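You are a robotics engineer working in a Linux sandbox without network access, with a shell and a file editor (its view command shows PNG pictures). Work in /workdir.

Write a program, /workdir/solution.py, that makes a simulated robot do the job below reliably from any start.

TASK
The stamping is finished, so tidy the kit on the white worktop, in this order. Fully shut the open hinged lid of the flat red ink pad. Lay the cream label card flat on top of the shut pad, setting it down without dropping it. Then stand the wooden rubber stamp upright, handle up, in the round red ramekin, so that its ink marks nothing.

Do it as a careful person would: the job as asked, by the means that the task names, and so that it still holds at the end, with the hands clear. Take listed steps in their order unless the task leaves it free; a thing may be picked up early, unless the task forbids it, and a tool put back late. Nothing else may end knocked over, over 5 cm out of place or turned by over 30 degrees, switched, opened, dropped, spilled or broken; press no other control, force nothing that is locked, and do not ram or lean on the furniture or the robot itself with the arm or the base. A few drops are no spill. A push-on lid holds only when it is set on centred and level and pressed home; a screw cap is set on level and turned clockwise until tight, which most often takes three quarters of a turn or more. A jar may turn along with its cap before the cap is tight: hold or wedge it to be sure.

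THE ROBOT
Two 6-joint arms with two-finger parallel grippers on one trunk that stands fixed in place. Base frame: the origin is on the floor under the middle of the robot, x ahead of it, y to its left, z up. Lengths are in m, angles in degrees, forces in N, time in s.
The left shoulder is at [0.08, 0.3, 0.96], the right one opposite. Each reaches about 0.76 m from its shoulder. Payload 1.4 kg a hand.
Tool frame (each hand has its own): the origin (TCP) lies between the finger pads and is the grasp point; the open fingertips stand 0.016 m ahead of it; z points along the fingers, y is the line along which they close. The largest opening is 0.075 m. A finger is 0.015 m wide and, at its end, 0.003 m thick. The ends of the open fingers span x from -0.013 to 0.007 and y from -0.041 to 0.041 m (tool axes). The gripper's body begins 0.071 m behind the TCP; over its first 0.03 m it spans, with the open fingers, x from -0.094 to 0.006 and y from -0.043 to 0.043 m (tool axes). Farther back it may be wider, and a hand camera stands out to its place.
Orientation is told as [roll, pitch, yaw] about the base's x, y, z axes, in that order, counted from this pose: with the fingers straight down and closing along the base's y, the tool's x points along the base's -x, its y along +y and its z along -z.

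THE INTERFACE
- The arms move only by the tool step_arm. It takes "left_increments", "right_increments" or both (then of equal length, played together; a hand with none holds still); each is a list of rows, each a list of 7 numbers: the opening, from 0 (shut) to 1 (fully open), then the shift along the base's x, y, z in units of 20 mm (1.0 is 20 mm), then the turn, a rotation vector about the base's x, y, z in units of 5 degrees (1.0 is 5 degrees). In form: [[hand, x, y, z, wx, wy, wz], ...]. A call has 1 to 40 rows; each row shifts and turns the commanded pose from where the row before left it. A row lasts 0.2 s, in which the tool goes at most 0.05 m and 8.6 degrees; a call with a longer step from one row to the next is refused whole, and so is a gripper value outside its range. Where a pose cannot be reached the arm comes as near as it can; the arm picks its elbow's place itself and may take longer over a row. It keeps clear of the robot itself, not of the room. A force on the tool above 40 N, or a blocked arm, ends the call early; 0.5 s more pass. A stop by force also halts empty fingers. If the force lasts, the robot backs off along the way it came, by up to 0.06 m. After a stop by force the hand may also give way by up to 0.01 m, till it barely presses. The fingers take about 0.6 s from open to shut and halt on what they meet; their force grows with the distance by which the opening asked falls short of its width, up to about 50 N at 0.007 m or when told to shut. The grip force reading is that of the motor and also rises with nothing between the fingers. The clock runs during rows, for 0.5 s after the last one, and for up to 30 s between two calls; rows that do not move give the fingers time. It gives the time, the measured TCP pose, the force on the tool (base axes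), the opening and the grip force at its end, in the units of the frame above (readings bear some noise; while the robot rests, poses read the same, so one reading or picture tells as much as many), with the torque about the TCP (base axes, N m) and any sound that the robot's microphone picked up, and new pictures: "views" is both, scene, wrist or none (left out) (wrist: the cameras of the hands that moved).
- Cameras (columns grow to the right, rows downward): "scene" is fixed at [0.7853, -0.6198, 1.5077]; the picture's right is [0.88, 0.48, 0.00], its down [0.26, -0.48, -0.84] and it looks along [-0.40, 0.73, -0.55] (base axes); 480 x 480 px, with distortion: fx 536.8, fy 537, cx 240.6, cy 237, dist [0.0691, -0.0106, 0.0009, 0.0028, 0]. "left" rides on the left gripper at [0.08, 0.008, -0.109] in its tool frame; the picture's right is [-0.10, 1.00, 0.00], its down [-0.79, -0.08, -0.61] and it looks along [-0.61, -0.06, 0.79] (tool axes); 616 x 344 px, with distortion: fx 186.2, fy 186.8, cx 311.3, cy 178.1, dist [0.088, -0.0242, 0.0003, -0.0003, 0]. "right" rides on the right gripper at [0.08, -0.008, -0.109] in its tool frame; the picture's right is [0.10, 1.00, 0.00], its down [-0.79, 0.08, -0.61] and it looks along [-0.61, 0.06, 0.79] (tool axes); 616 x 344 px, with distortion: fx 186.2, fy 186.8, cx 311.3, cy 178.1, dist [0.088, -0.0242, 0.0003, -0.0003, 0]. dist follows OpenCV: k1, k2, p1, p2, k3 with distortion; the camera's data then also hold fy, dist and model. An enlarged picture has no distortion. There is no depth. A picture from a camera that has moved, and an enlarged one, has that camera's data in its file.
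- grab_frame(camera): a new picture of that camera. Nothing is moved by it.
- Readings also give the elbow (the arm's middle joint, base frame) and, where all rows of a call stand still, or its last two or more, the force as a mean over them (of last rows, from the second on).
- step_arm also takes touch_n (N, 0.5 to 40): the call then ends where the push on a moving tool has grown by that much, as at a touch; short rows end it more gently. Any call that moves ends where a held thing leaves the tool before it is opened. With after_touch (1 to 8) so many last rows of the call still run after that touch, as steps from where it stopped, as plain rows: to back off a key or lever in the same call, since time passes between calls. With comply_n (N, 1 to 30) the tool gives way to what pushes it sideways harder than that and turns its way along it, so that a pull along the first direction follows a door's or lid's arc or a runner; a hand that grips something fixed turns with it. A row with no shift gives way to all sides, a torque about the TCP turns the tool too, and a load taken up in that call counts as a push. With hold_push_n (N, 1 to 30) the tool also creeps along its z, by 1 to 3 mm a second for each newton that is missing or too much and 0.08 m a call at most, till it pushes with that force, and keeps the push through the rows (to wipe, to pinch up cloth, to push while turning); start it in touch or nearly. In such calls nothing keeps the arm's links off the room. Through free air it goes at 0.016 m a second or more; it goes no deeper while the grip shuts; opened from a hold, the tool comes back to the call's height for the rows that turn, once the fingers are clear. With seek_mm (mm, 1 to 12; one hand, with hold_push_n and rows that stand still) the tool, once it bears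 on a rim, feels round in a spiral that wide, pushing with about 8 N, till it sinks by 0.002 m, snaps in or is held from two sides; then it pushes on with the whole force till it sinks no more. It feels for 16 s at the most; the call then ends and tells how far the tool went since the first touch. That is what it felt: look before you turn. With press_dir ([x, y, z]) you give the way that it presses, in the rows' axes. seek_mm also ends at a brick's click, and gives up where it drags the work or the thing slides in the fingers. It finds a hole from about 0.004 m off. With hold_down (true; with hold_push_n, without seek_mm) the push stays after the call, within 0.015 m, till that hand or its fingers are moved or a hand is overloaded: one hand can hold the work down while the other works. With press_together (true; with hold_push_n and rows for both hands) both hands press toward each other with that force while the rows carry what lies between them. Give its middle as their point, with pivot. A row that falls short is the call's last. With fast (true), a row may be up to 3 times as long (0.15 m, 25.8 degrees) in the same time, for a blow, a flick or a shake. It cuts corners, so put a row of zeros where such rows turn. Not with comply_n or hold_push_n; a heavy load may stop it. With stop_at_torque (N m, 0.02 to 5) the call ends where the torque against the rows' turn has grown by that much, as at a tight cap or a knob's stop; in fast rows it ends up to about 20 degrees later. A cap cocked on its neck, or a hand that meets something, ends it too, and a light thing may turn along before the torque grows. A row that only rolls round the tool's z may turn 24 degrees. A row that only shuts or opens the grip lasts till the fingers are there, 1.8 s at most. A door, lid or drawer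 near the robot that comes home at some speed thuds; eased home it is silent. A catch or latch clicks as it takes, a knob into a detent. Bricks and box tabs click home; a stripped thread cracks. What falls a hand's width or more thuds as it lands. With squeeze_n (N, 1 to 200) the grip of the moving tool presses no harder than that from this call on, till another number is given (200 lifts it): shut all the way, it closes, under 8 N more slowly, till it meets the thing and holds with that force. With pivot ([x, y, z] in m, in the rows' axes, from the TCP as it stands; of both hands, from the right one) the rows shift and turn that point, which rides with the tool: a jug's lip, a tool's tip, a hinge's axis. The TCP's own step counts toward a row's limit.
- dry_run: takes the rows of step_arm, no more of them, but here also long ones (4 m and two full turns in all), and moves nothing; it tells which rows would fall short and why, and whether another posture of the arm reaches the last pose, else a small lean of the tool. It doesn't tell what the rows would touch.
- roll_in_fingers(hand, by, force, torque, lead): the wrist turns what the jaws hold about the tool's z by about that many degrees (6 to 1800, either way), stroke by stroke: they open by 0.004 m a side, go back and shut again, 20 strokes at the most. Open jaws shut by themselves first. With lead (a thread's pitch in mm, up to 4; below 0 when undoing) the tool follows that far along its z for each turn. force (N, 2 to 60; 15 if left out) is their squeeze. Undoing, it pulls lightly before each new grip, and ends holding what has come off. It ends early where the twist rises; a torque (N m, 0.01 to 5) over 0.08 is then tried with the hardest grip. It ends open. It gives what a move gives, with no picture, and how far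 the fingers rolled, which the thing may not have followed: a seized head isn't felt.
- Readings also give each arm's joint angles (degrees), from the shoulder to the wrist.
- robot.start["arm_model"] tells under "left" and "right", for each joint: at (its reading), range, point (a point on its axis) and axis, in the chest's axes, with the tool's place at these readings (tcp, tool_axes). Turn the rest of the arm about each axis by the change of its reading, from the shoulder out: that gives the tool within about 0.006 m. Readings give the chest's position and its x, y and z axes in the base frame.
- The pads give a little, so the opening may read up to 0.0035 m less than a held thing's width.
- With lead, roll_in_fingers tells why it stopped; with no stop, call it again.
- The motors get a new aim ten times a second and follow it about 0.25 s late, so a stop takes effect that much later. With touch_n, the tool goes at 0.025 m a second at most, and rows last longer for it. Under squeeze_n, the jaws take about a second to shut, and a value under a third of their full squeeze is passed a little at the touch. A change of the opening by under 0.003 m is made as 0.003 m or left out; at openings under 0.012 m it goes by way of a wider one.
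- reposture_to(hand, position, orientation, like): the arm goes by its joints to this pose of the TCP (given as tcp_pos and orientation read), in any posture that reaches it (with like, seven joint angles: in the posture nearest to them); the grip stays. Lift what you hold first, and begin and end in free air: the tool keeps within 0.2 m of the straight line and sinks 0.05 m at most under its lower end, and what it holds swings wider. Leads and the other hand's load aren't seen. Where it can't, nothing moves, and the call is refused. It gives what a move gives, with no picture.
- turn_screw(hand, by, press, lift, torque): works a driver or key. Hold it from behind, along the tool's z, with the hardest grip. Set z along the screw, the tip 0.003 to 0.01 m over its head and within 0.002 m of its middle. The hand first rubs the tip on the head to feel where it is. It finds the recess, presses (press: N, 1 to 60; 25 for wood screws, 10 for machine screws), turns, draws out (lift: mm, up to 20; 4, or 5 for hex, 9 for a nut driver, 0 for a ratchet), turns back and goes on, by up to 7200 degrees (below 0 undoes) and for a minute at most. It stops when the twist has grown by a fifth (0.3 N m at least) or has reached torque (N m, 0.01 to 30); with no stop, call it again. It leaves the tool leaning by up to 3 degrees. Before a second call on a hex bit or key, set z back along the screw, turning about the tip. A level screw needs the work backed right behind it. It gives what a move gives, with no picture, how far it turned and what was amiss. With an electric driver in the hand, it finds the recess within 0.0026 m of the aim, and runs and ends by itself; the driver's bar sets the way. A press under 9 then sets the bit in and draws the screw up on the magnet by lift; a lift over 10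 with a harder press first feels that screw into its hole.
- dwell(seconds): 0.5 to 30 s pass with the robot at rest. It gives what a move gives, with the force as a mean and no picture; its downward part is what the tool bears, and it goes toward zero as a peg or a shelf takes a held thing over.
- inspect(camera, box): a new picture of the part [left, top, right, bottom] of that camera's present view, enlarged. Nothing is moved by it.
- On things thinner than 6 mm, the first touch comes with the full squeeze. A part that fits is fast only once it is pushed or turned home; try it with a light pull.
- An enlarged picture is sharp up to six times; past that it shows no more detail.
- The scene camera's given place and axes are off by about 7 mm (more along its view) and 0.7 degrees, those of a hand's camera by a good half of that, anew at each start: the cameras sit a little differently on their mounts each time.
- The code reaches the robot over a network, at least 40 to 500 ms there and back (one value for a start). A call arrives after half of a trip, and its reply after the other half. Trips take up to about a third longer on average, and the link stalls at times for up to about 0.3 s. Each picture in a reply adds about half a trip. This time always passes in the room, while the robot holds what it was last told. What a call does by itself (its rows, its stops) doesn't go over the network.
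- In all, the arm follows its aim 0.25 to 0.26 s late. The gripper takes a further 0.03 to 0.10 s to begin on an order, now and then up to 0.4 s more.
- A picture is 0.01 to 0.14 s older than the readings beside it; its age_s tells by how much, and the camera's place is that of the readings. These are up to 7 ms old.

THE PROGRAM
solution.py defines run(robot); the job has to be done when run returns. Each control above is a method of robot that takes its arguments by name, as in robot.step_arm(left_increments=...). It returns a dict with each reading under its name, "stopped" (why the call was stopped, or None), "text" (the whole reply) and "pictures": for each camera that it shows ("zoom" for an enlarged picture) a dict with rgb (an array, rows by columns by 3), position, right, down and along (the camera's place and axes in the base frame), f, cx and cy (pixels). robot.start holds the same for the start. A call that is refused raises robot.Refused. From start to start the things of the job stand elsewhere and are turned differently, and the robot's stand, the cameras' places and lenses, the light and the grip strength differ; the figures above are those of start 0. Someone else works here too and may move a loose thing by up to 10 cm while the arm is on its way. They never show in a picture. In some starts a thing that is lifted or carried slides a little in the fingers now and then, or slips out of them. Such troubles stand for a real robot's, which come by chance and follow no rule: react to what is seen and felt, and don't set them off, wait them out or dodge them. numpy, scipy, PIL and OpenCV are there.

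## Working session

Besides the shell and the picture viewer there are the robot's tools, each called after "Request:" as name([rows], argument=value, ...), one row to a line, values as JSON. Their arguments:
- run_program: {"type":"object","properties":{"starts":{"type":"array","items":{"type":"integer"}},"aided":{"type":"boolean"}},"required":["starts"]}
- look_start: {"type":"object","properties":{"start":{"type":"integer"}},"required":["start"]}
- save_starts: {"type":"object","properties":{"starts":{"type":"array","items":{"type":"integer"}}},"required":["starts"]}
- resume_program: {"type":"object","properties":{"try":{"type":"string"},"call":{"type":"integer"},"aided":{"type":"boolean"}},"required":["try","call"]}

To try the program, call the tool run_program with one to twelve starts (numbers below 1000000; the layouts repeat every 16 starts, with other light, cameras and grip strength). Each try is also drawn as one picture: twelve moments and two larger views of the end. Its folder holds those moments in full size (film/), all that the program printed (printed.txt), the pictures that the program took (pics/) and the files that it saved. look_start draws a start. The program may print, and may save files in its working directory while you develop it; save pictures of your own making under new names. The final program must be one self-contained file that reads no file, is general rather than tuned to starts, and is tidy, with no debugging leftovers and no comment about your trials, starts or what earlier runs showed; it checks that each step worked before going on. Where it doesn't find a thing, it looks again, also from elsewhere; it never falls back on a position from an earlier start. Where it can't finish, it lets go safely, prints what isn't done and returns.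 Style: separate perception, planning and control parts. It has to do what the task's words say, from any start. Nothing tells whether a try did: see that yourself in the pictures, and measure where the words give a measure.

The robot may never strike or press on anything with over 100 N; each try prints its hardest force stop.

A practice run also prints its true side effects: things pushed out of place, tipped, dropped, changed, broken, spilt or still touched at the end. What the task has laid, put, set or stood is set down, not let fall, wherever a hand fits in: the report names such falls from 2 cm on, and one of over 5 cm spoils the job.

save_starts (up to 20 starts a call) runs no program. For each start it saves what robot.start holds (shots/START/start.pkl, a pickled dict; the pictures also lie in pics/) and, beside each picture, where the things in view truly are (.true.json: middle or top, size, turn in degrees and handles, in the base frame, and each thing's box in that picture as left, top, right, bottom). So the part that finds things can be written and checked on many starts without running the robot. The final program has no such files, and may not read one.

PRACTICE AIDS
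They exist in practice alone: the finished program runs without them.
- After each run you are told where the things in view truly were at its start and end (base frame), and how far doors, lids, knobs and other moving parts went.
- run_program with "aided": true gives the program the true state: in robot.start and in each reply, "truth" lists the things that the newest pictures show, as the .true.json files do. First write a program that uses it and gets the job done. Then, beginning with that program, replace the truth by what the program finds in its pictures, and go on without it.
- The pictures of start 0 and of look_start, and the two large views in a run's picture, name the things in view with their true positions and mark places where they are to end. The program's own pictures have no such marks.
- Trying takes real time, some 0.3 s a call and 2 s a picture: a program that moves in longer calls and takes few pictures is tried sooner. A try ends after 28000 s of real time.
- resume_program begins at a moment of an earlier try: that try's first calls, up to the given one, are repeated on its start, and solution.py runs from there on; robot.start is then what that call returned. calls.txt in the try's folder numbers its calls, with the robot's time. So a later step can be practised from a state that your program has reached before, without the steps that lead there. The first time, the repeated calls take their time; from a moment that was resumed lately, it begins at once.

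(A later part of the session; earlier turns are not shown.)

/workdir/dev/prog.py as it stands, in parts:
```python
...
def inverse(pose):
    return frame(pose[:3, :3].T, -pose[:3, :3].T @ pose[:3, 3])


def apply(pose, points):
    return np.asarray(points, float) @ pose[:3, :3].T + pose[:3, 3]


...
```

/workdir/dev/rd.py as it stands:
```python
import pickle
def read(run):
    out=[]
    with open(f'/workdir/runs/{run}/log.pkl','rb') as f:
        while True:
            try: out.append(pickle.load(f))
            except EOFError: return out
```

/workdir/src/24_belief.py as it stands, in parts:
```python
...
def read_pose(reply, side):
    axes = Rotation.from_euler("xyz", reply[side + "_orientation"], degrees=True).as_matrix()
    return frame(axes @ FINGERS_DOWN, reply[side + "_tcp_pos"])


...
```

View /workdir/pics/a.png

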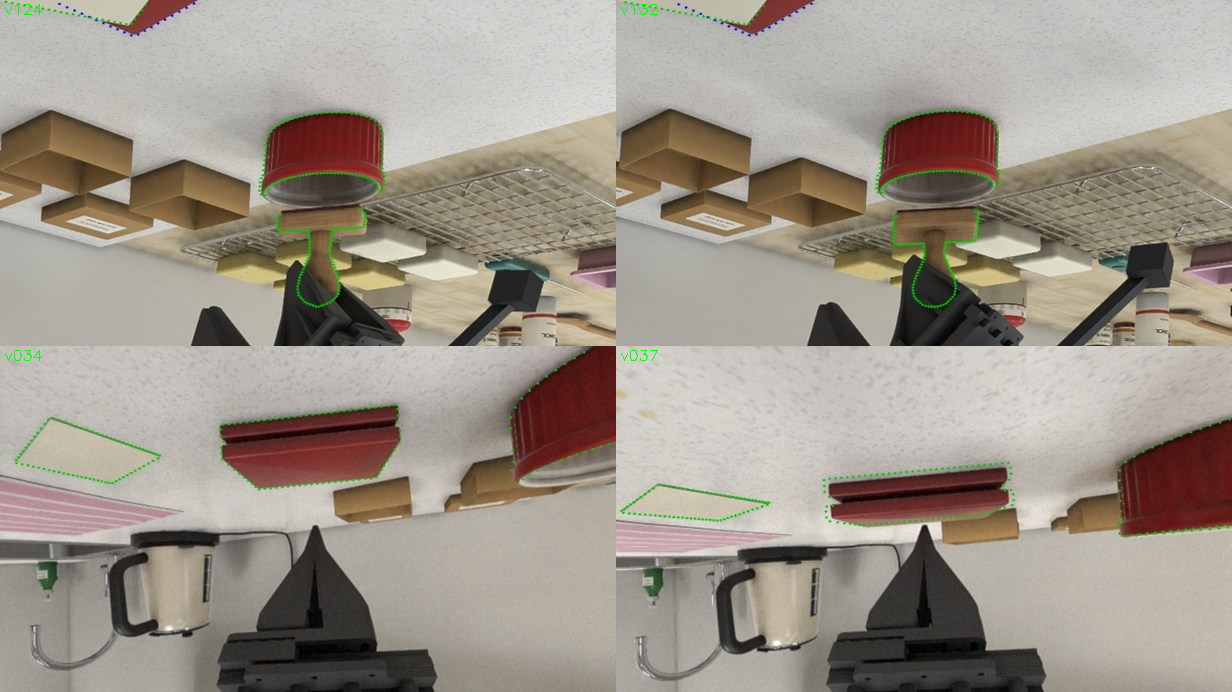

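```bash
cd /workdir/dev; export OMP_NUM_THREADS=1 OPENBLAS_NUM_THREADS=1; cat > slips.py <<'E'
from rp import *
import glob,os
for d in sorted(sum([glob.glob(f'/workdir/runs/{p}*') for p in sys.argv[1:]],[])):
    run=os.path.basename(d); L=[e for e in read(run) if e[0] not in('before','start')]; out=''
    for name,lo,hi,zmin in (('label card',.0001,.002,.94),('rubber stamp',.02,.032,.965)):
        rel=[]
        for n,(k,kw,rep) in enumerate(L,1):
            if k!='step_arm': continue
            side='left' if 'left_increments' in kw else 'right'; t={t['name']:t for t in rep.get('truth',[])}.get(name)
            if t and lo<rep[side+'_grip_width']<hi and t['centre'][2]>zmin: rel.append((n,apply(inverse(read_pose(rep,side)),t['centre'])*1000))
        if rel:
            e=[np.linalg.norm(r-rel[0][1]) for n,r in rel]; out+=f" {name[-5:]} n{len(rel)} max {max(e):.1f}@{rel[int(np.argmax(e))][0]}"
    keys={k for e in L for k in e[2] if not k.startswith(('left_','right_','chest'))}-{'pictures','text','stopped','truth','time_s','heard'}
    print(run,out,keys or '',{e[2].get('heard') for e in L}-{None,'click'} or '')
E
python slips.py 012 013 014
```

```text
012_start10  {'3.97 times; it has an f, cx and cy of its own', '2.48 times; it has an f, cx and cy of its own', "left joints allow a turn about the tool's z of", "right joints allow a turn about the tool's z of", 'taken'} 
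012_start2  {'2.75 times; it has an f, cx and cy of its own', "left joints allow a turn about the tool's z of", "right joints allow a turn about the tool's z of", '3.95 times; it has an f, cx and cy of its own', 'taken'} 
012_start4   card n6 max 9.5@75 stamp n7 max 2.2@97 {'3.00 times; it has an f, cx and cy of its own', '2.03 times; it has an f, cx and cy of its own', '1.40 times; it has an f, cx and cy of its own', '1.65 times; it has an f, cx and cy of its own', "right joints allow a turn about the tool's z of", '3.04 times; it has an f, cx and cy of its own', '1.06 times; it has an f, cx and cy of its own', '1.07 times; it has an f, cx and cy of its own', '1.96 times; it has an f, cx and cy of its own', '1.34 times; it has an f, cx and cy of its own', '3.34 times; it has an f, cx and cy of its own', "left joints allow a turn about the tool's z of", '1.32 times; it has an f, cx and cy of its own', 'taken', '2.97 times; it has an f, cx and cy of its own', '3.60 times; it has an f, cx and cy of its own', '3.48 times; it has an f, cx and cy of its own', '0.99 times; it has an f, cx and cy of its own', '1.03 times; it has an f, cx and cy of its own', '1.30 times; it has an f, cx and cy of its own', '1.98 times; it has an f, cx and cy of its own', '1.58 times; it has an f, cx and cy of its own', '5.10 times; it has an f, cx and cy of its own', '2.21 times; it has an f, cx and cy of its own', '1.36 times; it has an f, cx and cy of its own', '1.53 times; it has an f, cx and cy of its own', '1.04 times; it has an f, cx and cy of its own', '3.95 times; it has an f, cx and cy of its own', '2.04 times; it has an f, cx and cy of its own'} 
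012_start9   card n9 max 3.8@73 {'2.60 times; it has an f, cx and cy of its own', "right joints allow a turn about the tool's z of", '1.06 times; it has an f, cx and cy of its own', '2.53 times; it has an f, cx and cy of its own', '3.52 times; it has an f, cx and cy of its own', "left joints allow a turn about the tool's z of", '2.52 times; it has an f, cx and cy of its own', 'taken', '1.79 times; it has an f, cx and cy of its own', '1.70 times; it has an f, cx and cy of its own', '1.67 times; it has an f, cx and cy of its own', '4.04 times; it has an f, cx and cy of its own', '1.39 times; it has an f, cx and cy of its own', '1.61 times; it has an f, cx and cy of its own', '0.99 times; it has an f, cx and cy of its own', '1.47 times; it has an f, cx and cy of its own', '1.38 times; it has an f, cx and cy of its own', '1.05 times; it has an f, cx and cy of its own', '1.53 times; it has an f, cx and cy of its own', '3.95 times; it has an f, cx and cy of its own'} 
013_start1   card n8 max 4.9@82 stamp n6 max 2.0@104 {'2.76 times; it has an f, cx and cy of its own', '3.30 times; it has an f, cx and cy of its own', "right joints allow a turn about the tool's z of", '2.86 times; it has an f, cx and cy of its own', '3.97 times; it has an f, cx and cy of its own', '3.56 times; it has an f, cx and cy of its own', '2.41 times; it has an f, cx and cy of its own', '4.85 times; it has an f, cx and cy of its own', '1.34 times; it has an f, cx and cy of its own', '3.12 times; it has an f, cx and cy of its own', '2.90 times; it has an f, cx and cy of its own', "left joints allow a turn about the tool's z of", '1.60 times; it has an f, cx and cy of its own', '1.76 times; it has an f, cx and cy of its own', 'taken', '2.79 times; it has an f, cx and cy of its own', '2.85 times; it has an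 f, cx and cy of its own', '0.99 times; it has an f, cx and cy of its own', '1.30 times; it has an f, cx and cy of its own', '1.22 times; it has an f, cx and cy of its own', '4.31 times; it has an f, cx and cy of its own', '5.20 times; it has an f, cx and cy of its own', '2.87 times; it has an f, cx and cy of its own', '3.14 times; it has an f, cx and cy of its own', '1.29 times; it has an f, cx and cy of its own', '2.10 times; it has an f, cx and cy of its own', '3.95 times; it has an f, cx and cy of its own'} 
013_start10   card n6 max 7.3@64 stamp n8 max 2.8@84 {'2.61 times; it has an f, cx and cy of its own', '1.12 times; it has an f, cx and cy of its own', '1.82 times; it has an f, cx and cy of its own', '1.43 times; it has an f, cx and cy of its own', "right joints allow a turn about the tool's z of", '3.97 times; it has an f, cx and cy of its own', '4.32 times; it has an f, cx and cy of its own', '2.19 times; it has an f, cx and cy of its own', '1.07 times; it has an f, cx and cy of its own', '2.55 times; it has an f, cx and cy of its own', '1.59 times; it has an f, cx and cy of its own', '1.34 times; it has an f, cx and cy of its own', '4.00 times; it has an f, cx and cy of its own', '3.39 times; it has an f, cx and cy of its own', "left joints allow a turn about the tool's z of", '1.78 times; it has an f, cx and cy of its own', 'taken', '2.81 times; it has an f, cx and cy of its own', '1.19 times; it has an f, cx and cy of its own', '0.99 times; it has an f, cx and cy of its own', '1.38 times; it has an f, cx and cy of its own', '5.59 times; it has an f, cx and cy of its own', '2.32 times; it has an f, cx and cy of its own', '2.99 times; it has an f, cx and cy of its own', '3.38 times; it has an f, cx and cy of its own', '2.59 times; it has an f, cx and cy of its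 own'} 
013_start12   card n9 max 4.6@94 stamp n23 max 17.2@128 {'stops so far', '4.37 times; it has an f, cx and cy of its own', '1.16 times; it has an f, cx and cy of its own', '4.41 times; it has an f, cx and cy of its own', "right joints allow a turn about the tool's z of", '2.88 times; it has an f, cx and cy of its own', '3.97 times; it has an f, cx and cy of its own', '2.26 times; it has an f, cx and cy of its own', '1.20 times; it has an f, cx and cy of its own', 'stopped in row 3 (right hand)', '4.36 times; it has an f, cx and cy of its own', '3.36 times; it has an f, cx and cy of its own', '2.08 times; it has an f, cx and cy of its own', "left joints allow a turn about the tool's z of", '2.90 times; it has an f, cx and cy of its own', '3.21 times; it has an f, cx and cy of its own', 'taken', '2.51 times; it has an f, cx and cy of its own', '3.60 times; it has an f, cx and cy of its own', '2.89 times; it has an f, cx and cy of its own', '0.99 times; it has an f, cx and cy of its own', '2.07 times; it has an f, cx and cy of its own', '2.73 times; it has an f, cx and cy of its own', '1.58 times; it has an f, cx and cy of its own', '1.15 times; it has an f, cx and cy of its own', '4.96 times; it has an f, cx and cy of its own', '2.87 times; it has an f, cx and cy of its own', '1.54 times; it has an f, cx and cy of its own', '4.62 times; it has an f, cx and cy of its own', '3.38 times; it has an f, cx and cy of its own', '1.36 times; it has an f, cx and cy of its own', '1.32 times; it has an f, cx and cy of its own'} 
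013_start15   card n4 max 6.7@76 stamp n18 max 3.5@116 {'2.63 times; it has an f, cx and cy of its own', '3.91 times; it has an f, cx and cy of its own', '1.41 times; it has an f, cx and cy of its own', '0.99 times; it has an f, cx and cy of its own', '1.03 times; it has an f, cx and cy of its own', '1.02 times; it has an f, cx and cy of its own', "right joints allow a turn about the tool's z of", '2.69 times; it has an f, cx and cy of its own', '4.71 times; it has an f, cx and cy of its own', '2.58 times; it has an f, cx and cy of its own', '3.97 times; it has an f, cx and cy of its own', '1.81 times; it has an f, cx and cy of its own', '1.26 times; it has an f, cx and cy of its own', '1.51 times; it has an f, cx and cy of its own', '1.37 times; it has an f, cx and cy of its own', '2.62 times; it has an f, cx and cy of its own', '2.56 times; it has an f, cx and cy of its own', "left joints allow a turn about the tool's z of", '5.24 times; it has an f, cx and cy of its own', '4.77 times; it has an f, cx and cy of its own', '3.95 times; it has an f, cx and cy of its own', 'taken', '2.91 times; it has an f, cx and cy of its own'} 
013_start2   card n4 max 2.6@107 stamp n18 max 2.5@135 {'3.00 times; it has an f, cx and cy of its own', '4.12 times; it has an f, cx and cy of its own', '3.28 times; it has an f, cx and cy of its own', '4.41 times; it has an f, cx and cy of its own', '1.40 times; it has an f, cx and cy of its own', "right joints allow a turn about the tool's z of", '1.17 times; it has an f, cx and cy of its own', '2.68 times; it has an f, cx and cy of its own', '2.55 times; it has an f, cx and cy of its own', '2.83 times; it has an f, cx and cy of its own', '1.68 times; it has an f, cx and cy of its own', "left joints allow a turn about the tool's z of", 'taken',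 '2.79 times; it has an f, cx and cy of its own', '2.81 times; it has an f, cx and cy of its own', '2.57 times; it has an f, cx and cy of its own', '0.99 times; it has an f, cx and cy of its own', '1.47 times; it has an f, cx and cy of its own', '1.73 times; it has an f, cx and cy of its own', '1.30 times; it has an f, cx and cy of its own', '1.54 times; it has an f, cx and cy of its own', '1.31 times; it has an f, cx and cy of its own', '1.36 times; it has an f, cx and cy of its own', '4.97 times; it has an f, cx and cy of its own', '3.95 times; it has an f, cx and cy of its own', '1.63 times; it has an f, cx and cy of its own'} 
013_start3  {'2.12 times; it has an f, cx and cy of its own', '2.03 times; it has an f, cx and cy of its own', '2.00 times; it has an f, cx and cy of its own', '1.40 times; it has an f, cx and cy of its own', '1.65 times; it has an f, cx and cy of its own', "right joints allow a turn about the tool's z of", '1.46 times; it has an f, cx and cy of its own', '3.97 times; it has an f, cx and cy of its own', '2.55 times; it has an f, cx and cy of its own', '3.51 times; it has an f, cx and cy of its own', "left joints allow a turn about the tool's z of", '3.92 times; it has an f, cx and cy of its own', '2.52 times; it has an f, cx and cy of its own', 'taken', '2.09 times; it has an f, cx and cy of its own', '2.18 times; it has an f, cx and cy of its own', '2.51 times; it has an f, cx and cy of its own', '2.49 times; it has an f, cx and cy of its own', '2.02 times; it has an f, cx and cy of its own', '0.99 times; it has an f, cx and cy of its own', '1.47 times; it has an f, cx and cy of its own', '2.01 times; it has an f, cx and cy of its own', '1.98 times; it has an f, cx and cy of its own', '3.54 times; it has an f, cx and cy of its own', '2.20 times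; it has an f, cx and cy of its own', '2.72 times; it has an f, cx and cy of its own', '2.14 times; it has an f, cx and cy of its own', '2.17 times; it has an f, cx and cy of its own'} {'thud'}
013_start8   card n7 max 6.1@61 stamp n8 max 2.0@95 {'3.30 times; it has an f, cx and cy of its own', '1.48 times; it has an f, cx and cy of its own', '1.16 times; it has an f, cx and cy of its own', '4.70 times; it has an f, cx and cy of its own', "right joints allow a turn about the tool's z of", '3.18 times; it has an f, cx and cy of its own', '3.97 times; it has an f, cx and cy of its own', '1.00 times; it has an f, cx and cy of its own', '2.92 times; it has an f, cx and cy of its own', '2.96 times; it has an f, cx and cy of its own', '1.14 times; it has an f, cx and cy of its own', "left joints allow a turn about the tool's z of", 'taken', '2.81 times; it has an f, cx and cy of its own', '2.79 times; it has an f, cx and cy of its own', '6.48 times; it has an f, cx and cy of its own', '4.61 times; it has an f, cx and cy of its own', '2.89 times; it has an f, cx and cy of its own', '1.35 times; it has an f, cx and cy of its own', '0.99 times; it has an f, cx and cy of its own', '2.07 times; it has an f, cx and cy of its own', '3.23 times; it has an f, cx and cy of its own', '1.30 times; it has an f, cx and cy of its own', '1.05 times; it has an f, cx and cy of its own', '1.54 times; it has an f, cx and cy of its own', '1.37 times; it has an f, cx and cy of its own', '2.40 times; it has an f, cx and cy of its own', '2.06 times; it has an f, cx and cy of its own', '1.36 times; it has an f, cx and cy of its own', '4.55 times; it has an f, cx and cy of its own', '2.14 times; it has an f, cx and cy of its own', '2.15 times; it has an f, cx and cy of its own', '2.04 times; it has an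 f, cx and cy of its own', '1.13 times; it has an f, cx and cy of its own'} 
013_start9   card n9 max 15.5@90 stamp n14 max 2.5@128 {'3.00 times; it has an f, cx and cy of its own', '3.82 times; it has an f, cx and cy of its own', '5.51 times; it has an f, cx and cy of its own', '1.93 times; it has an f, cx and cy of its own', "right joints allow a turn about the tool's z of", '2.69 times; it has an f, cx and cy of its own', '3.87 times; it has an f, cx and cy of its own', '1.56 times; it has an f, cx and cy of its own', '1.06 times; it has an f, cx and cy of its own', '1.01 times; it has an f, cx and cy of its own', '2.68 times; it has an f, cx and cy of its own', '1.77 times; it has an f, cx and cy of its own', '1.07 times; it has an f, cx and cy of its own', '1.00 times; it has an f, cx and cy of its own', '2.41 times; it has an f, cx and cy of its own', '3.71 times; it has an f, cx and cy of its own', "left joints allow a turn about the tool's z of", '1.10 times; it has an f, cx and cy of its own', 'taken', '3.75 times; it has an f, cx and cy of its own', '2.51 times; it has an f, cx and cy of its own', '1.35 times; it has an f, cx and cy of its own', '1.27 times; it has an f, cx and cy of its own', '1.39 times; it has an f, cx and cy of its own', '3.59 times; it has an f, cx and cy of its own', '3.20 times; it has an f, cx and cy of its own', '2.57 times; it has an f, cx and cy of its own', '0.99 times; it has an f, cx and cy of its own', '1.30 times; it has an f, cx and cy of its own', '1.26 times; it has an f, cx and cy of its own', '1.05 times; it has an f, cx and cy of its own', '3.02 times; it has an f, cx and cy of its own', '1.31 times; it has an f, cx and cy of its own', '1.54 times; it has an f, cx and cy of its own', '1.37 times; it has an f, cx and cy of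 its own', '1.36 times; it has an f, cx and cy of its own', '3.64 times; it has an f, cx and cy of its own', '1.53 times; it has an f, cx and cy of its own', '1.04 times; it has an f, cx and cy of its own', '3.95 times; it has an f, cx and cy of its own', '2.58 times; it has an f, cx and cy of its own'} 
014_start100   card n9 max 9.1@87 stamp n21 max 26.5@169 {'3.00 times; it has an f, cx and cy of its own', '2.78 times; it has an f, cx and cy of its own', '1.48 times; it has an f, cx and cy of its own', '3.10 times; it has an f, cx and cy of its own', '4.70 times; it has an f, cx and cy of its own', '1.02 times; it has an f, cx and cy of its own', "right joints allow a turn about the tool's z of", '4.83 times; it has an f, cx and cy of its own', '3.97 times; it has an f, cx and cy of its own', '1.06 times; it has an f, cx and cy of its own', '2.50 times; it has an f, cx and cy of its own', '2.53 times; it has an f, cx and cy of its own', '1.00 times; it has an f, cx and cy of its own', '1.07 times; it has an f, cx and cy of its own', '1.20 times; it has an f, cx and cy of its own', '3.71 times; it has an f, cx and cy of its own', '2.56 times; it has an f, cx and cy of its own', "left joints allow a turn about the tool's z of", '2.52 times; it has an f, cx and cy of its own', '1.50 times; it has an f, cx and cy of its own', '1.32 times; it has an f, cx and cy of its own', 'taken', '1.24 times; it has an f, cx and cy of its own', '1.52 times; it has an f, cx and cy of its own', '2.51 times; it has an f, cx and cy of its own', '1.19 times; it has an f, cx and cy of its own', '5.25 times; it has an f, cx and cy of its own', '1.21 times; it has an f, cx and cy of its own', '2.74 times; it has an f, cx and cy of its own', '1.61 times; it has an f, cx and cy of its own', '2.57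 times; it has an f, cx and cy of its own', '0.99 times; it has an f, cx and cy of its own', '2.07 times; it has an f, cx and cy of its own', '4.19 times; it has an f, cx and cy of its own', '2.73 times; it has an f, cx and cy of its own', '4.64 times; it has an f, cx and cy of its own', '1.22 times; it has an f, cx and cy of its own', '4.76 times; it has an f, cx and cy of its own', '2.28 times; it has an f, cx and cy of its own', '1.05 times; it has an f, cx and cy of its own', '3.02 times; it has an f, cx and cy of its own', '1.37 times; it has an f, cx and cy of its own', '3.01 times; it has an f, cx and cy of its own', '3.05 times; it has an f, cx and cy of its own', '1.72 times; it has an f, cx and cy of its own', '1.29 times; it has an f, cx and cy of its own', '1.36 times; it has an f, cx and cy of its own', '1.04 times; it has an f, cx and cy of its own', '3.95 times; it has an f, cx and cy of its own'} 
< truncated lines 14-15 >
...'0.99 times; it has an f, cx and cy of its own', '1.03 times; it has an f, cx and cy of its own', '4.54 times; it has an f, cx and cy of its own', '2.75 times; it has an f, cx and cy of its own', '4.71 times; it has an f, cx and cy of its own', '1.26 times; it has an f, cx and cy of its own', '4.74 times; it has an f, cx and cy of its own', '1.22 times; it has an f, cx and cy of its own', '1.58 times; it has an f, cx and cy of its own', '1.36 times; it has an f, cx and cy of its own', '2.14 times; it has an f, cx and cy of its own', '1.04 times; it has an f, cx and cy of its own', '4.55 times; it has an f, cx and cy of its own', '1.32 times; it has an f, cx and cy of its own'} 
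014_start103   card n5 max 5.1@83 stamp n17 max 2.7@129 {'2.63 times; it has an f, cx and cy of its own', '3.82 times; it has an f, cx and cy of its own', '2.60 times; it has an f, cx and cy of its own', '3.85 times; it has an f, cx and cy of its own', '5.16 times; it has an f, cx and cy of its own', '1.40 times; it has an f, cx and cy of its own', '1.65 times; it has an f, cx and cy of its own', "right joints allow a turn about the tool's z of", '3.19 times; it has an f, cx and cy of its own', '1.09 times; it has an f, cx and cy of its own', '3.97 times; it has an f, cx and cy of its own', '1.01 times; it has an f, cx and cy of its own', '1.42 times; it has an f, cx and cy of its own', '1.33 times; it has an f, cx and cy of its own', '4.72 times; it has an f, cx and cy of its own', '4.68 times; it has an f, cx and cy of its own', '3.79 times; it has an f, cx and cy of its own', "left joints allow a turn about the tool's z of", '3.93 times; it has an f, cx and cy of its own', '1.08 times; it has an f, cx and cy of its own', '4.65 times; it has an f, cx and cy of its own', 'taken', '1.94 times; it has an f, cx and cy of its own', '4.48 times; it has an f, cx and cy of its own', '3.20 times; it has an f, cx and cy of its own', '1.39 times; it has an f, cx and cy of its own', '0.99 times; it has an f, cx and cy of its own', '1.03 times; it has an f, cx and cy of its own', '3.23 times; it has an f, cx and cy of its own', '4.64 times; it has an f, cx and cy of its own', '3.76 times; it has an f, cx and cy of its own', '1.26 times; it has an f, cx and cy of its own', '4.73 times; it has an f, cx and cy of its own', '1.28 times; it has an f, cx and cy of its own', '1.54 times; it has an f, cx and cy of its own', '1.05 times; it has an f, cx and cy of its own', '2.82 times; it has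 an f, cx and cy of its own', '1.18 times; it has an f, cx and cy of its own', '2.59 times; it has an f, cx and cy of its own', '2.72 times; it has an f, cx and cy of its own', '2.71 times; it has an f, cx and cy of its own', '4.71 times; it has an f, cx and cy of its own'} 
014_start107  {'2.12 times; it has an f, cx and cy of its own', '1.12 times; it has an f, cx and cy of its own', '1.41 times; it has an f, cx and cy of its own', '2.60 times; it has an f, cx and cy of its own', '2.03 times; it has an f, cx and cy of its own', '2.00 times; it has an f, cx and cy of its own', '3.33 times; it has an f, cx and cy of its own', '1.02 times; it has an f, cx and cy of its own', "right joints allow a turn about the tool's z of", '2.58 times; it has an f, cx and cy of its own', '2.37 times; it has an f, cx and cy of its own', '1.42 times; it has an f, cx and cy of its own', '1.01 times; it has an f, cx and cy of its own', '2.55 times; it has an f, cx and cy of its own', '2.62 times; it has an f, cx and cy of its own', '1.34 times; it has an f, cx and cy of its own', '2.56 times; it has an f, cx and cy of its own', '3.36 times; it has an f, cx and cy of its own', "left joints allow a turn about the tool's z of", '3.92 times; it has an f, cx and cy of its own', '1.44 times; it has an f, cx and cy of its own', 'taken', '2.09 times; it has an f, cx and cy of its own', '2.18 times; it has an f, cx and cy of its own', '2.11 times; it has an f, cx and cy of its own', '1.19 times; it has an f, cx and cy of its own', '1.35 times; it has an f, cx and cy of its own', '1.39 times; it has an f, cx and cy of its own', '2.02 times; it has an f, cx and cy of its own', '2.57 times; it has an f, cx and cy of its own', '0.99 times; it has an f, cx and cy of its own', '1.26 times; it has an f, cx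 and cy of its own', '2.01 times; it has an f, cx and cy of its own', '1.22 times; it has an f, cx and cy of its own', '1.15 times; it has an f, cx and cy of its own', '3.61 times; it has an f, cx and cy of its own', '2.39 times; it has an f, cx and cy of its own', '2.13 times; it has an f, cx and cy of its own', '3.38 times; it has an f, cx and cy of its own', '3.64 times; it has an f, cx and cy of its own', '2.10 times; it has an f, cx and cy of its own', '2.14 times; it has an f, cx and cy of its own', '2.15 times; it has an f, cx and cy of its own', '2.04 times; it has an f, cx and cy of its own'} 
014_start109   card n8 max 6.0@83 stamp n10 max 1.7@111 {'stops so far', '4.37 times; it has an f, cx and cy of its own', '4.47 times; it has an f, cx and cy of its own', '3.19 times; it has an f, cx and cy of its own', "right joints allow a turn about the tool's z of", '1.42 times; it has an f, cx and cy of its own', '1.09 times; it has an f, cx and cy of its own', '1.06 times; it has an f, cx and cy of its own', '1.33 times; it has an f, cx and cy of its own', '1.00 times; it has an f, cx and cy of its own', '2.55 times; it has an f, cx and cy of its own', 'stopped in row 4 (left hand)', '1.20 times; it has an f, cx and cy of its own', '1.34 times; it has an f, cx and cy of its own', '3.41 times; it has an f, cx and cy of its own', '3.36 times; it has an f, cx and cy of its own', "left joints allow a turn about the tool's z of", '3.92 times; it has an f, cx and cy of its own', '3.98 times; it has an f, cx and cy of its own', 'taken', '2.79 times; it has an f, cx and cy of its own', '2.91 times; it has an f, cx and cy of its own', '1.19 times; it has an f, cx and cy of its own', '1.21 times; it has an f, cx and cy of its own', '0.99 times; it has an f, cx and cy of its own',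 '2.73 times; it has an f, cx and cy of its own', '4.53 times; it has an f, cx and cy of its own', '1.05 times; it has an f, cx and cy of its own', '3.02 times; it has an f, cx and cy of its own', '1.54 times; it has an f, cx and cy of its own', '1.37 times; it has an f, cx and cy of its own', '2.59 times; it has an f, cx and cy of its own', '1.64 times; it has an f, cx and cy of its own', '2.71 times; it has an f, cx and cy of its own', '1.04 times; it has an f, cx and cy of its own', '2.17 times; it has an f, cx and cy of its own', '1.13 times; it has an f, cx and cy of its own'} 
014_start110   card n5 max 7.7@85 stamp n9 max 2.9@115 {'2.64 times; it has an f, cx and cy of its own', '1.02 times; it has an f, cx and cy of its own', "right joints allow a turn about the tool's z of", '3.15 times; it has an f, cx and cy of its own', '2.88 times; it has an f, cx and cy of its own', '1.01 times; it has an f, cx and cy of its own', '2.53 times; it has an f, cx and cy of its own', '2.19 times; it has an f, cx and cy of its own', '2.23 times; it has an f, cx and cy of its own', '1.00 times; it has an f, cx and cy of its own', '1.07 times; it has an f, cx and cy of its own', '2.62 times; it has an f, cx and cy of its own', '3.41 times; it has an f, cx and cy of its own', "left joints allow a turn about the tool's z of", '1.50 times; it has an f, cx and cy of its own', '1.32 times; it has an f, cx and cy of its own', 'taken', '2.65 times; it has an f, cx and cy of its own', '2.85 times; it has an f, cx and cy of its own', '5.32 times; it has an f, cx and cy of its own', '2.11 times; it has an f, cx and cy of its own', '1.35 times; it has an f, cx and cy of its own', '0.99 times; it has an f, cx and cy of its own', '1.30 times; it has an f, cx and cy of its own', '3.54 times; it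 has an f, cx and cy of its own', '4.35 times; it has an f, cx and cy of its own', '1.36 times; it has an f, cx and cy of its own', '1.64 times; it has an f, cx and cy of its own', '3.95 times; it has an f, cx and cy of its own', '3.83 times; it has an f, cx and cy of its own'} 
014_start112   card n4 max 6.7@75 stamp n7 max 3.6@106 {'3.25 times; it has an f, cx and cy of its own', '4.12 times; it has an f, cx and cy of its own', '1.25 times; it has an f, cx and cy of its own', '1.16 times; it has an f, cx and cy of its own', "right joints allow a turn about the tool's z of", '5.81 times; it has an f, cx and cy of its own', '3.97 times; it has an f, cx and cy of its own', '2.70 times; it has an f, cx and cy of its own', '2.68 times; it has an f, cx and cy of its own', '2.93 times; it has an f, cx and cy of its own', '1.07 times; it has an f, cx and cy of its own', '4.75 times; it has an f, cx and cy of its own', '3.13 times; it has an f, cx and cy of its own', "left joints allow a turn about the tool's z of", '1.44 times; it has an f, cx and cy of its own', '3.88 times; it has an f, cx and cy of its own', '3.98 times; it has an f, cx and cy of its own', 'taken', '3.84 times; it has an f, cx and cy of its own', '4.18 times; it has an f, cx and cy of its own', '1.39 times; it has an f, cx and cy of its own', '1.61 times; it has an f, cx and cy of its own', '0.99 times; it has an f, cx and cy of its own', '1.30 times; it has an f, cx and cy of its own', '1.15 times; it has an f, cx and cy of its own', '1.58 times; it has an f, cx and cy of its own', '4.22 times; it has an f, cx and cy of its own', '5.24 times; it has an f, cx and cy of its own', '4.71 times; it has an f, cx and cy of its own', '1.32 times; it has an f, cx and cy of its own', '1.13 times; it has an f, cx and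 cy of its own'} 
014_start3   card n5 max 2.7@85 stamp n14 max 3.2@123 {'3.25 times; it has an f, cx and cy of its own', '1.48 times; it has an f, cx and cy of its own', '1.84 times; it has an f, cx and cy of its own', '1.16 times; it has an f, cx and cy of its own', '1.65 times; it has an f, cx and cy of its own', "right joints allow a turn about the tool's z of", '2.69 times; it has an f, cx and cy of its own', '4.83 times; it has an f, cx and cy of its own', '3.97 times; it has an f, cx and cy of its own', '2.70 times; it has an f, cx and cy of its own', '1.33 times; it has an f, cx and cy of its own', '2.53 times; it has an f, cx and cy of its own', '2.56 times; it has an f, cx and cy of its own', '3.41 times; it has an f, cx and cy of its own', '3.17 times; it has an f, cx and cy of its own', "left joints allow a turn about the tool's z of", '3.92 times; it has an f, cx and cy of its own', '1.50 times; it has an f, cx and cy of its own', 'taken', '2.51 times; it has an f, cx and cy of its own', '2.85 times; it has an f, cx and cy of its own', '1.23 times; it has an f, cx and cy of its own', '2.74 times; it has an f, cx and cy of its own', '1.39 times; it has an f, cx and cy of its own', '0.99 times; it has an f, cx and cy of its own', '3.32 times; it has an f, cx and cy of its own', '1.30 times; it has an f, cx and cy of its own', '3.54 times; it has an f, cx and cy of its own', '1.98 times; it has an f, cx and cy of its own', '4.76 times; it has an f, cx and cy of its own', '4.62 times; it has an f, cx and cy of its own', '4.55 times; it has an f, cx and cy of its own'} 
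014_start9   card n8 max 10.2@80 stamp n6 max 2.5@99 {'3.00 times; it has an f, cx and cy of its own', '4.12 times; it has an f, cx and cy of its own', '1.16 times; it has an f, cx and cy of its own', '1.02 times; it has an f, cx and cy of its own', '1.17 times; it has an f, cx and cy of its own', "right joints allow a turn about the tool's z of", '1.46 times; it has an f, cx and cy of its own', '1.57 times; it has an f, cx and cy of its own', '2.16 times; it has an f, cx and cy of its own', '1.33 times; it has an f, cx and cy of its own', '2.45 times; it has an f, cx and cy of its own', '2.53 times; it has an f, cx and cy of its own', '2.41 times; it has an f, cx and cy of its own', '3.90 times; it has an f, cx and cy of its own', '3.03 times; it has an f, cx and cy of its own', "left joints allow a turn about the tool's z of", '2.52 times; it has an f, cx and cy of its own', '1.32 times; it has an f, cx and cy of its own', 'taken', '2.65 times; it has an f, cx and cy of its own', '2.25 times; it has an f, cx and cy of its own', '1.39 times; it has an f, cx and cy of its own', '0.99 times; it has an f, cx and cy of its own', '3.86 times; it has an f, cx and cy of its own', '2.48 times; it has an f, cx and cy of its own', '1.11 times; it has an f, cx and cy of its own', '1.22 times; it has an f, cx and cy of its own', '2.32 times; it has an f, cx and cy of its own', '1.05 times; it has an f, cx and cy of its own', '3.02 times; it has an f, cx and cy of its own', '1.31 times; it has an f, cx and cy of its own', '3.38 times; it has an f, cx and cy of its own', '1.36 times; it has an f, cx and cy of its own', '1.64 times; it has an f, cx and cy of its own', '3.95 times; it has an f, cx and cy of its own'} 
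```

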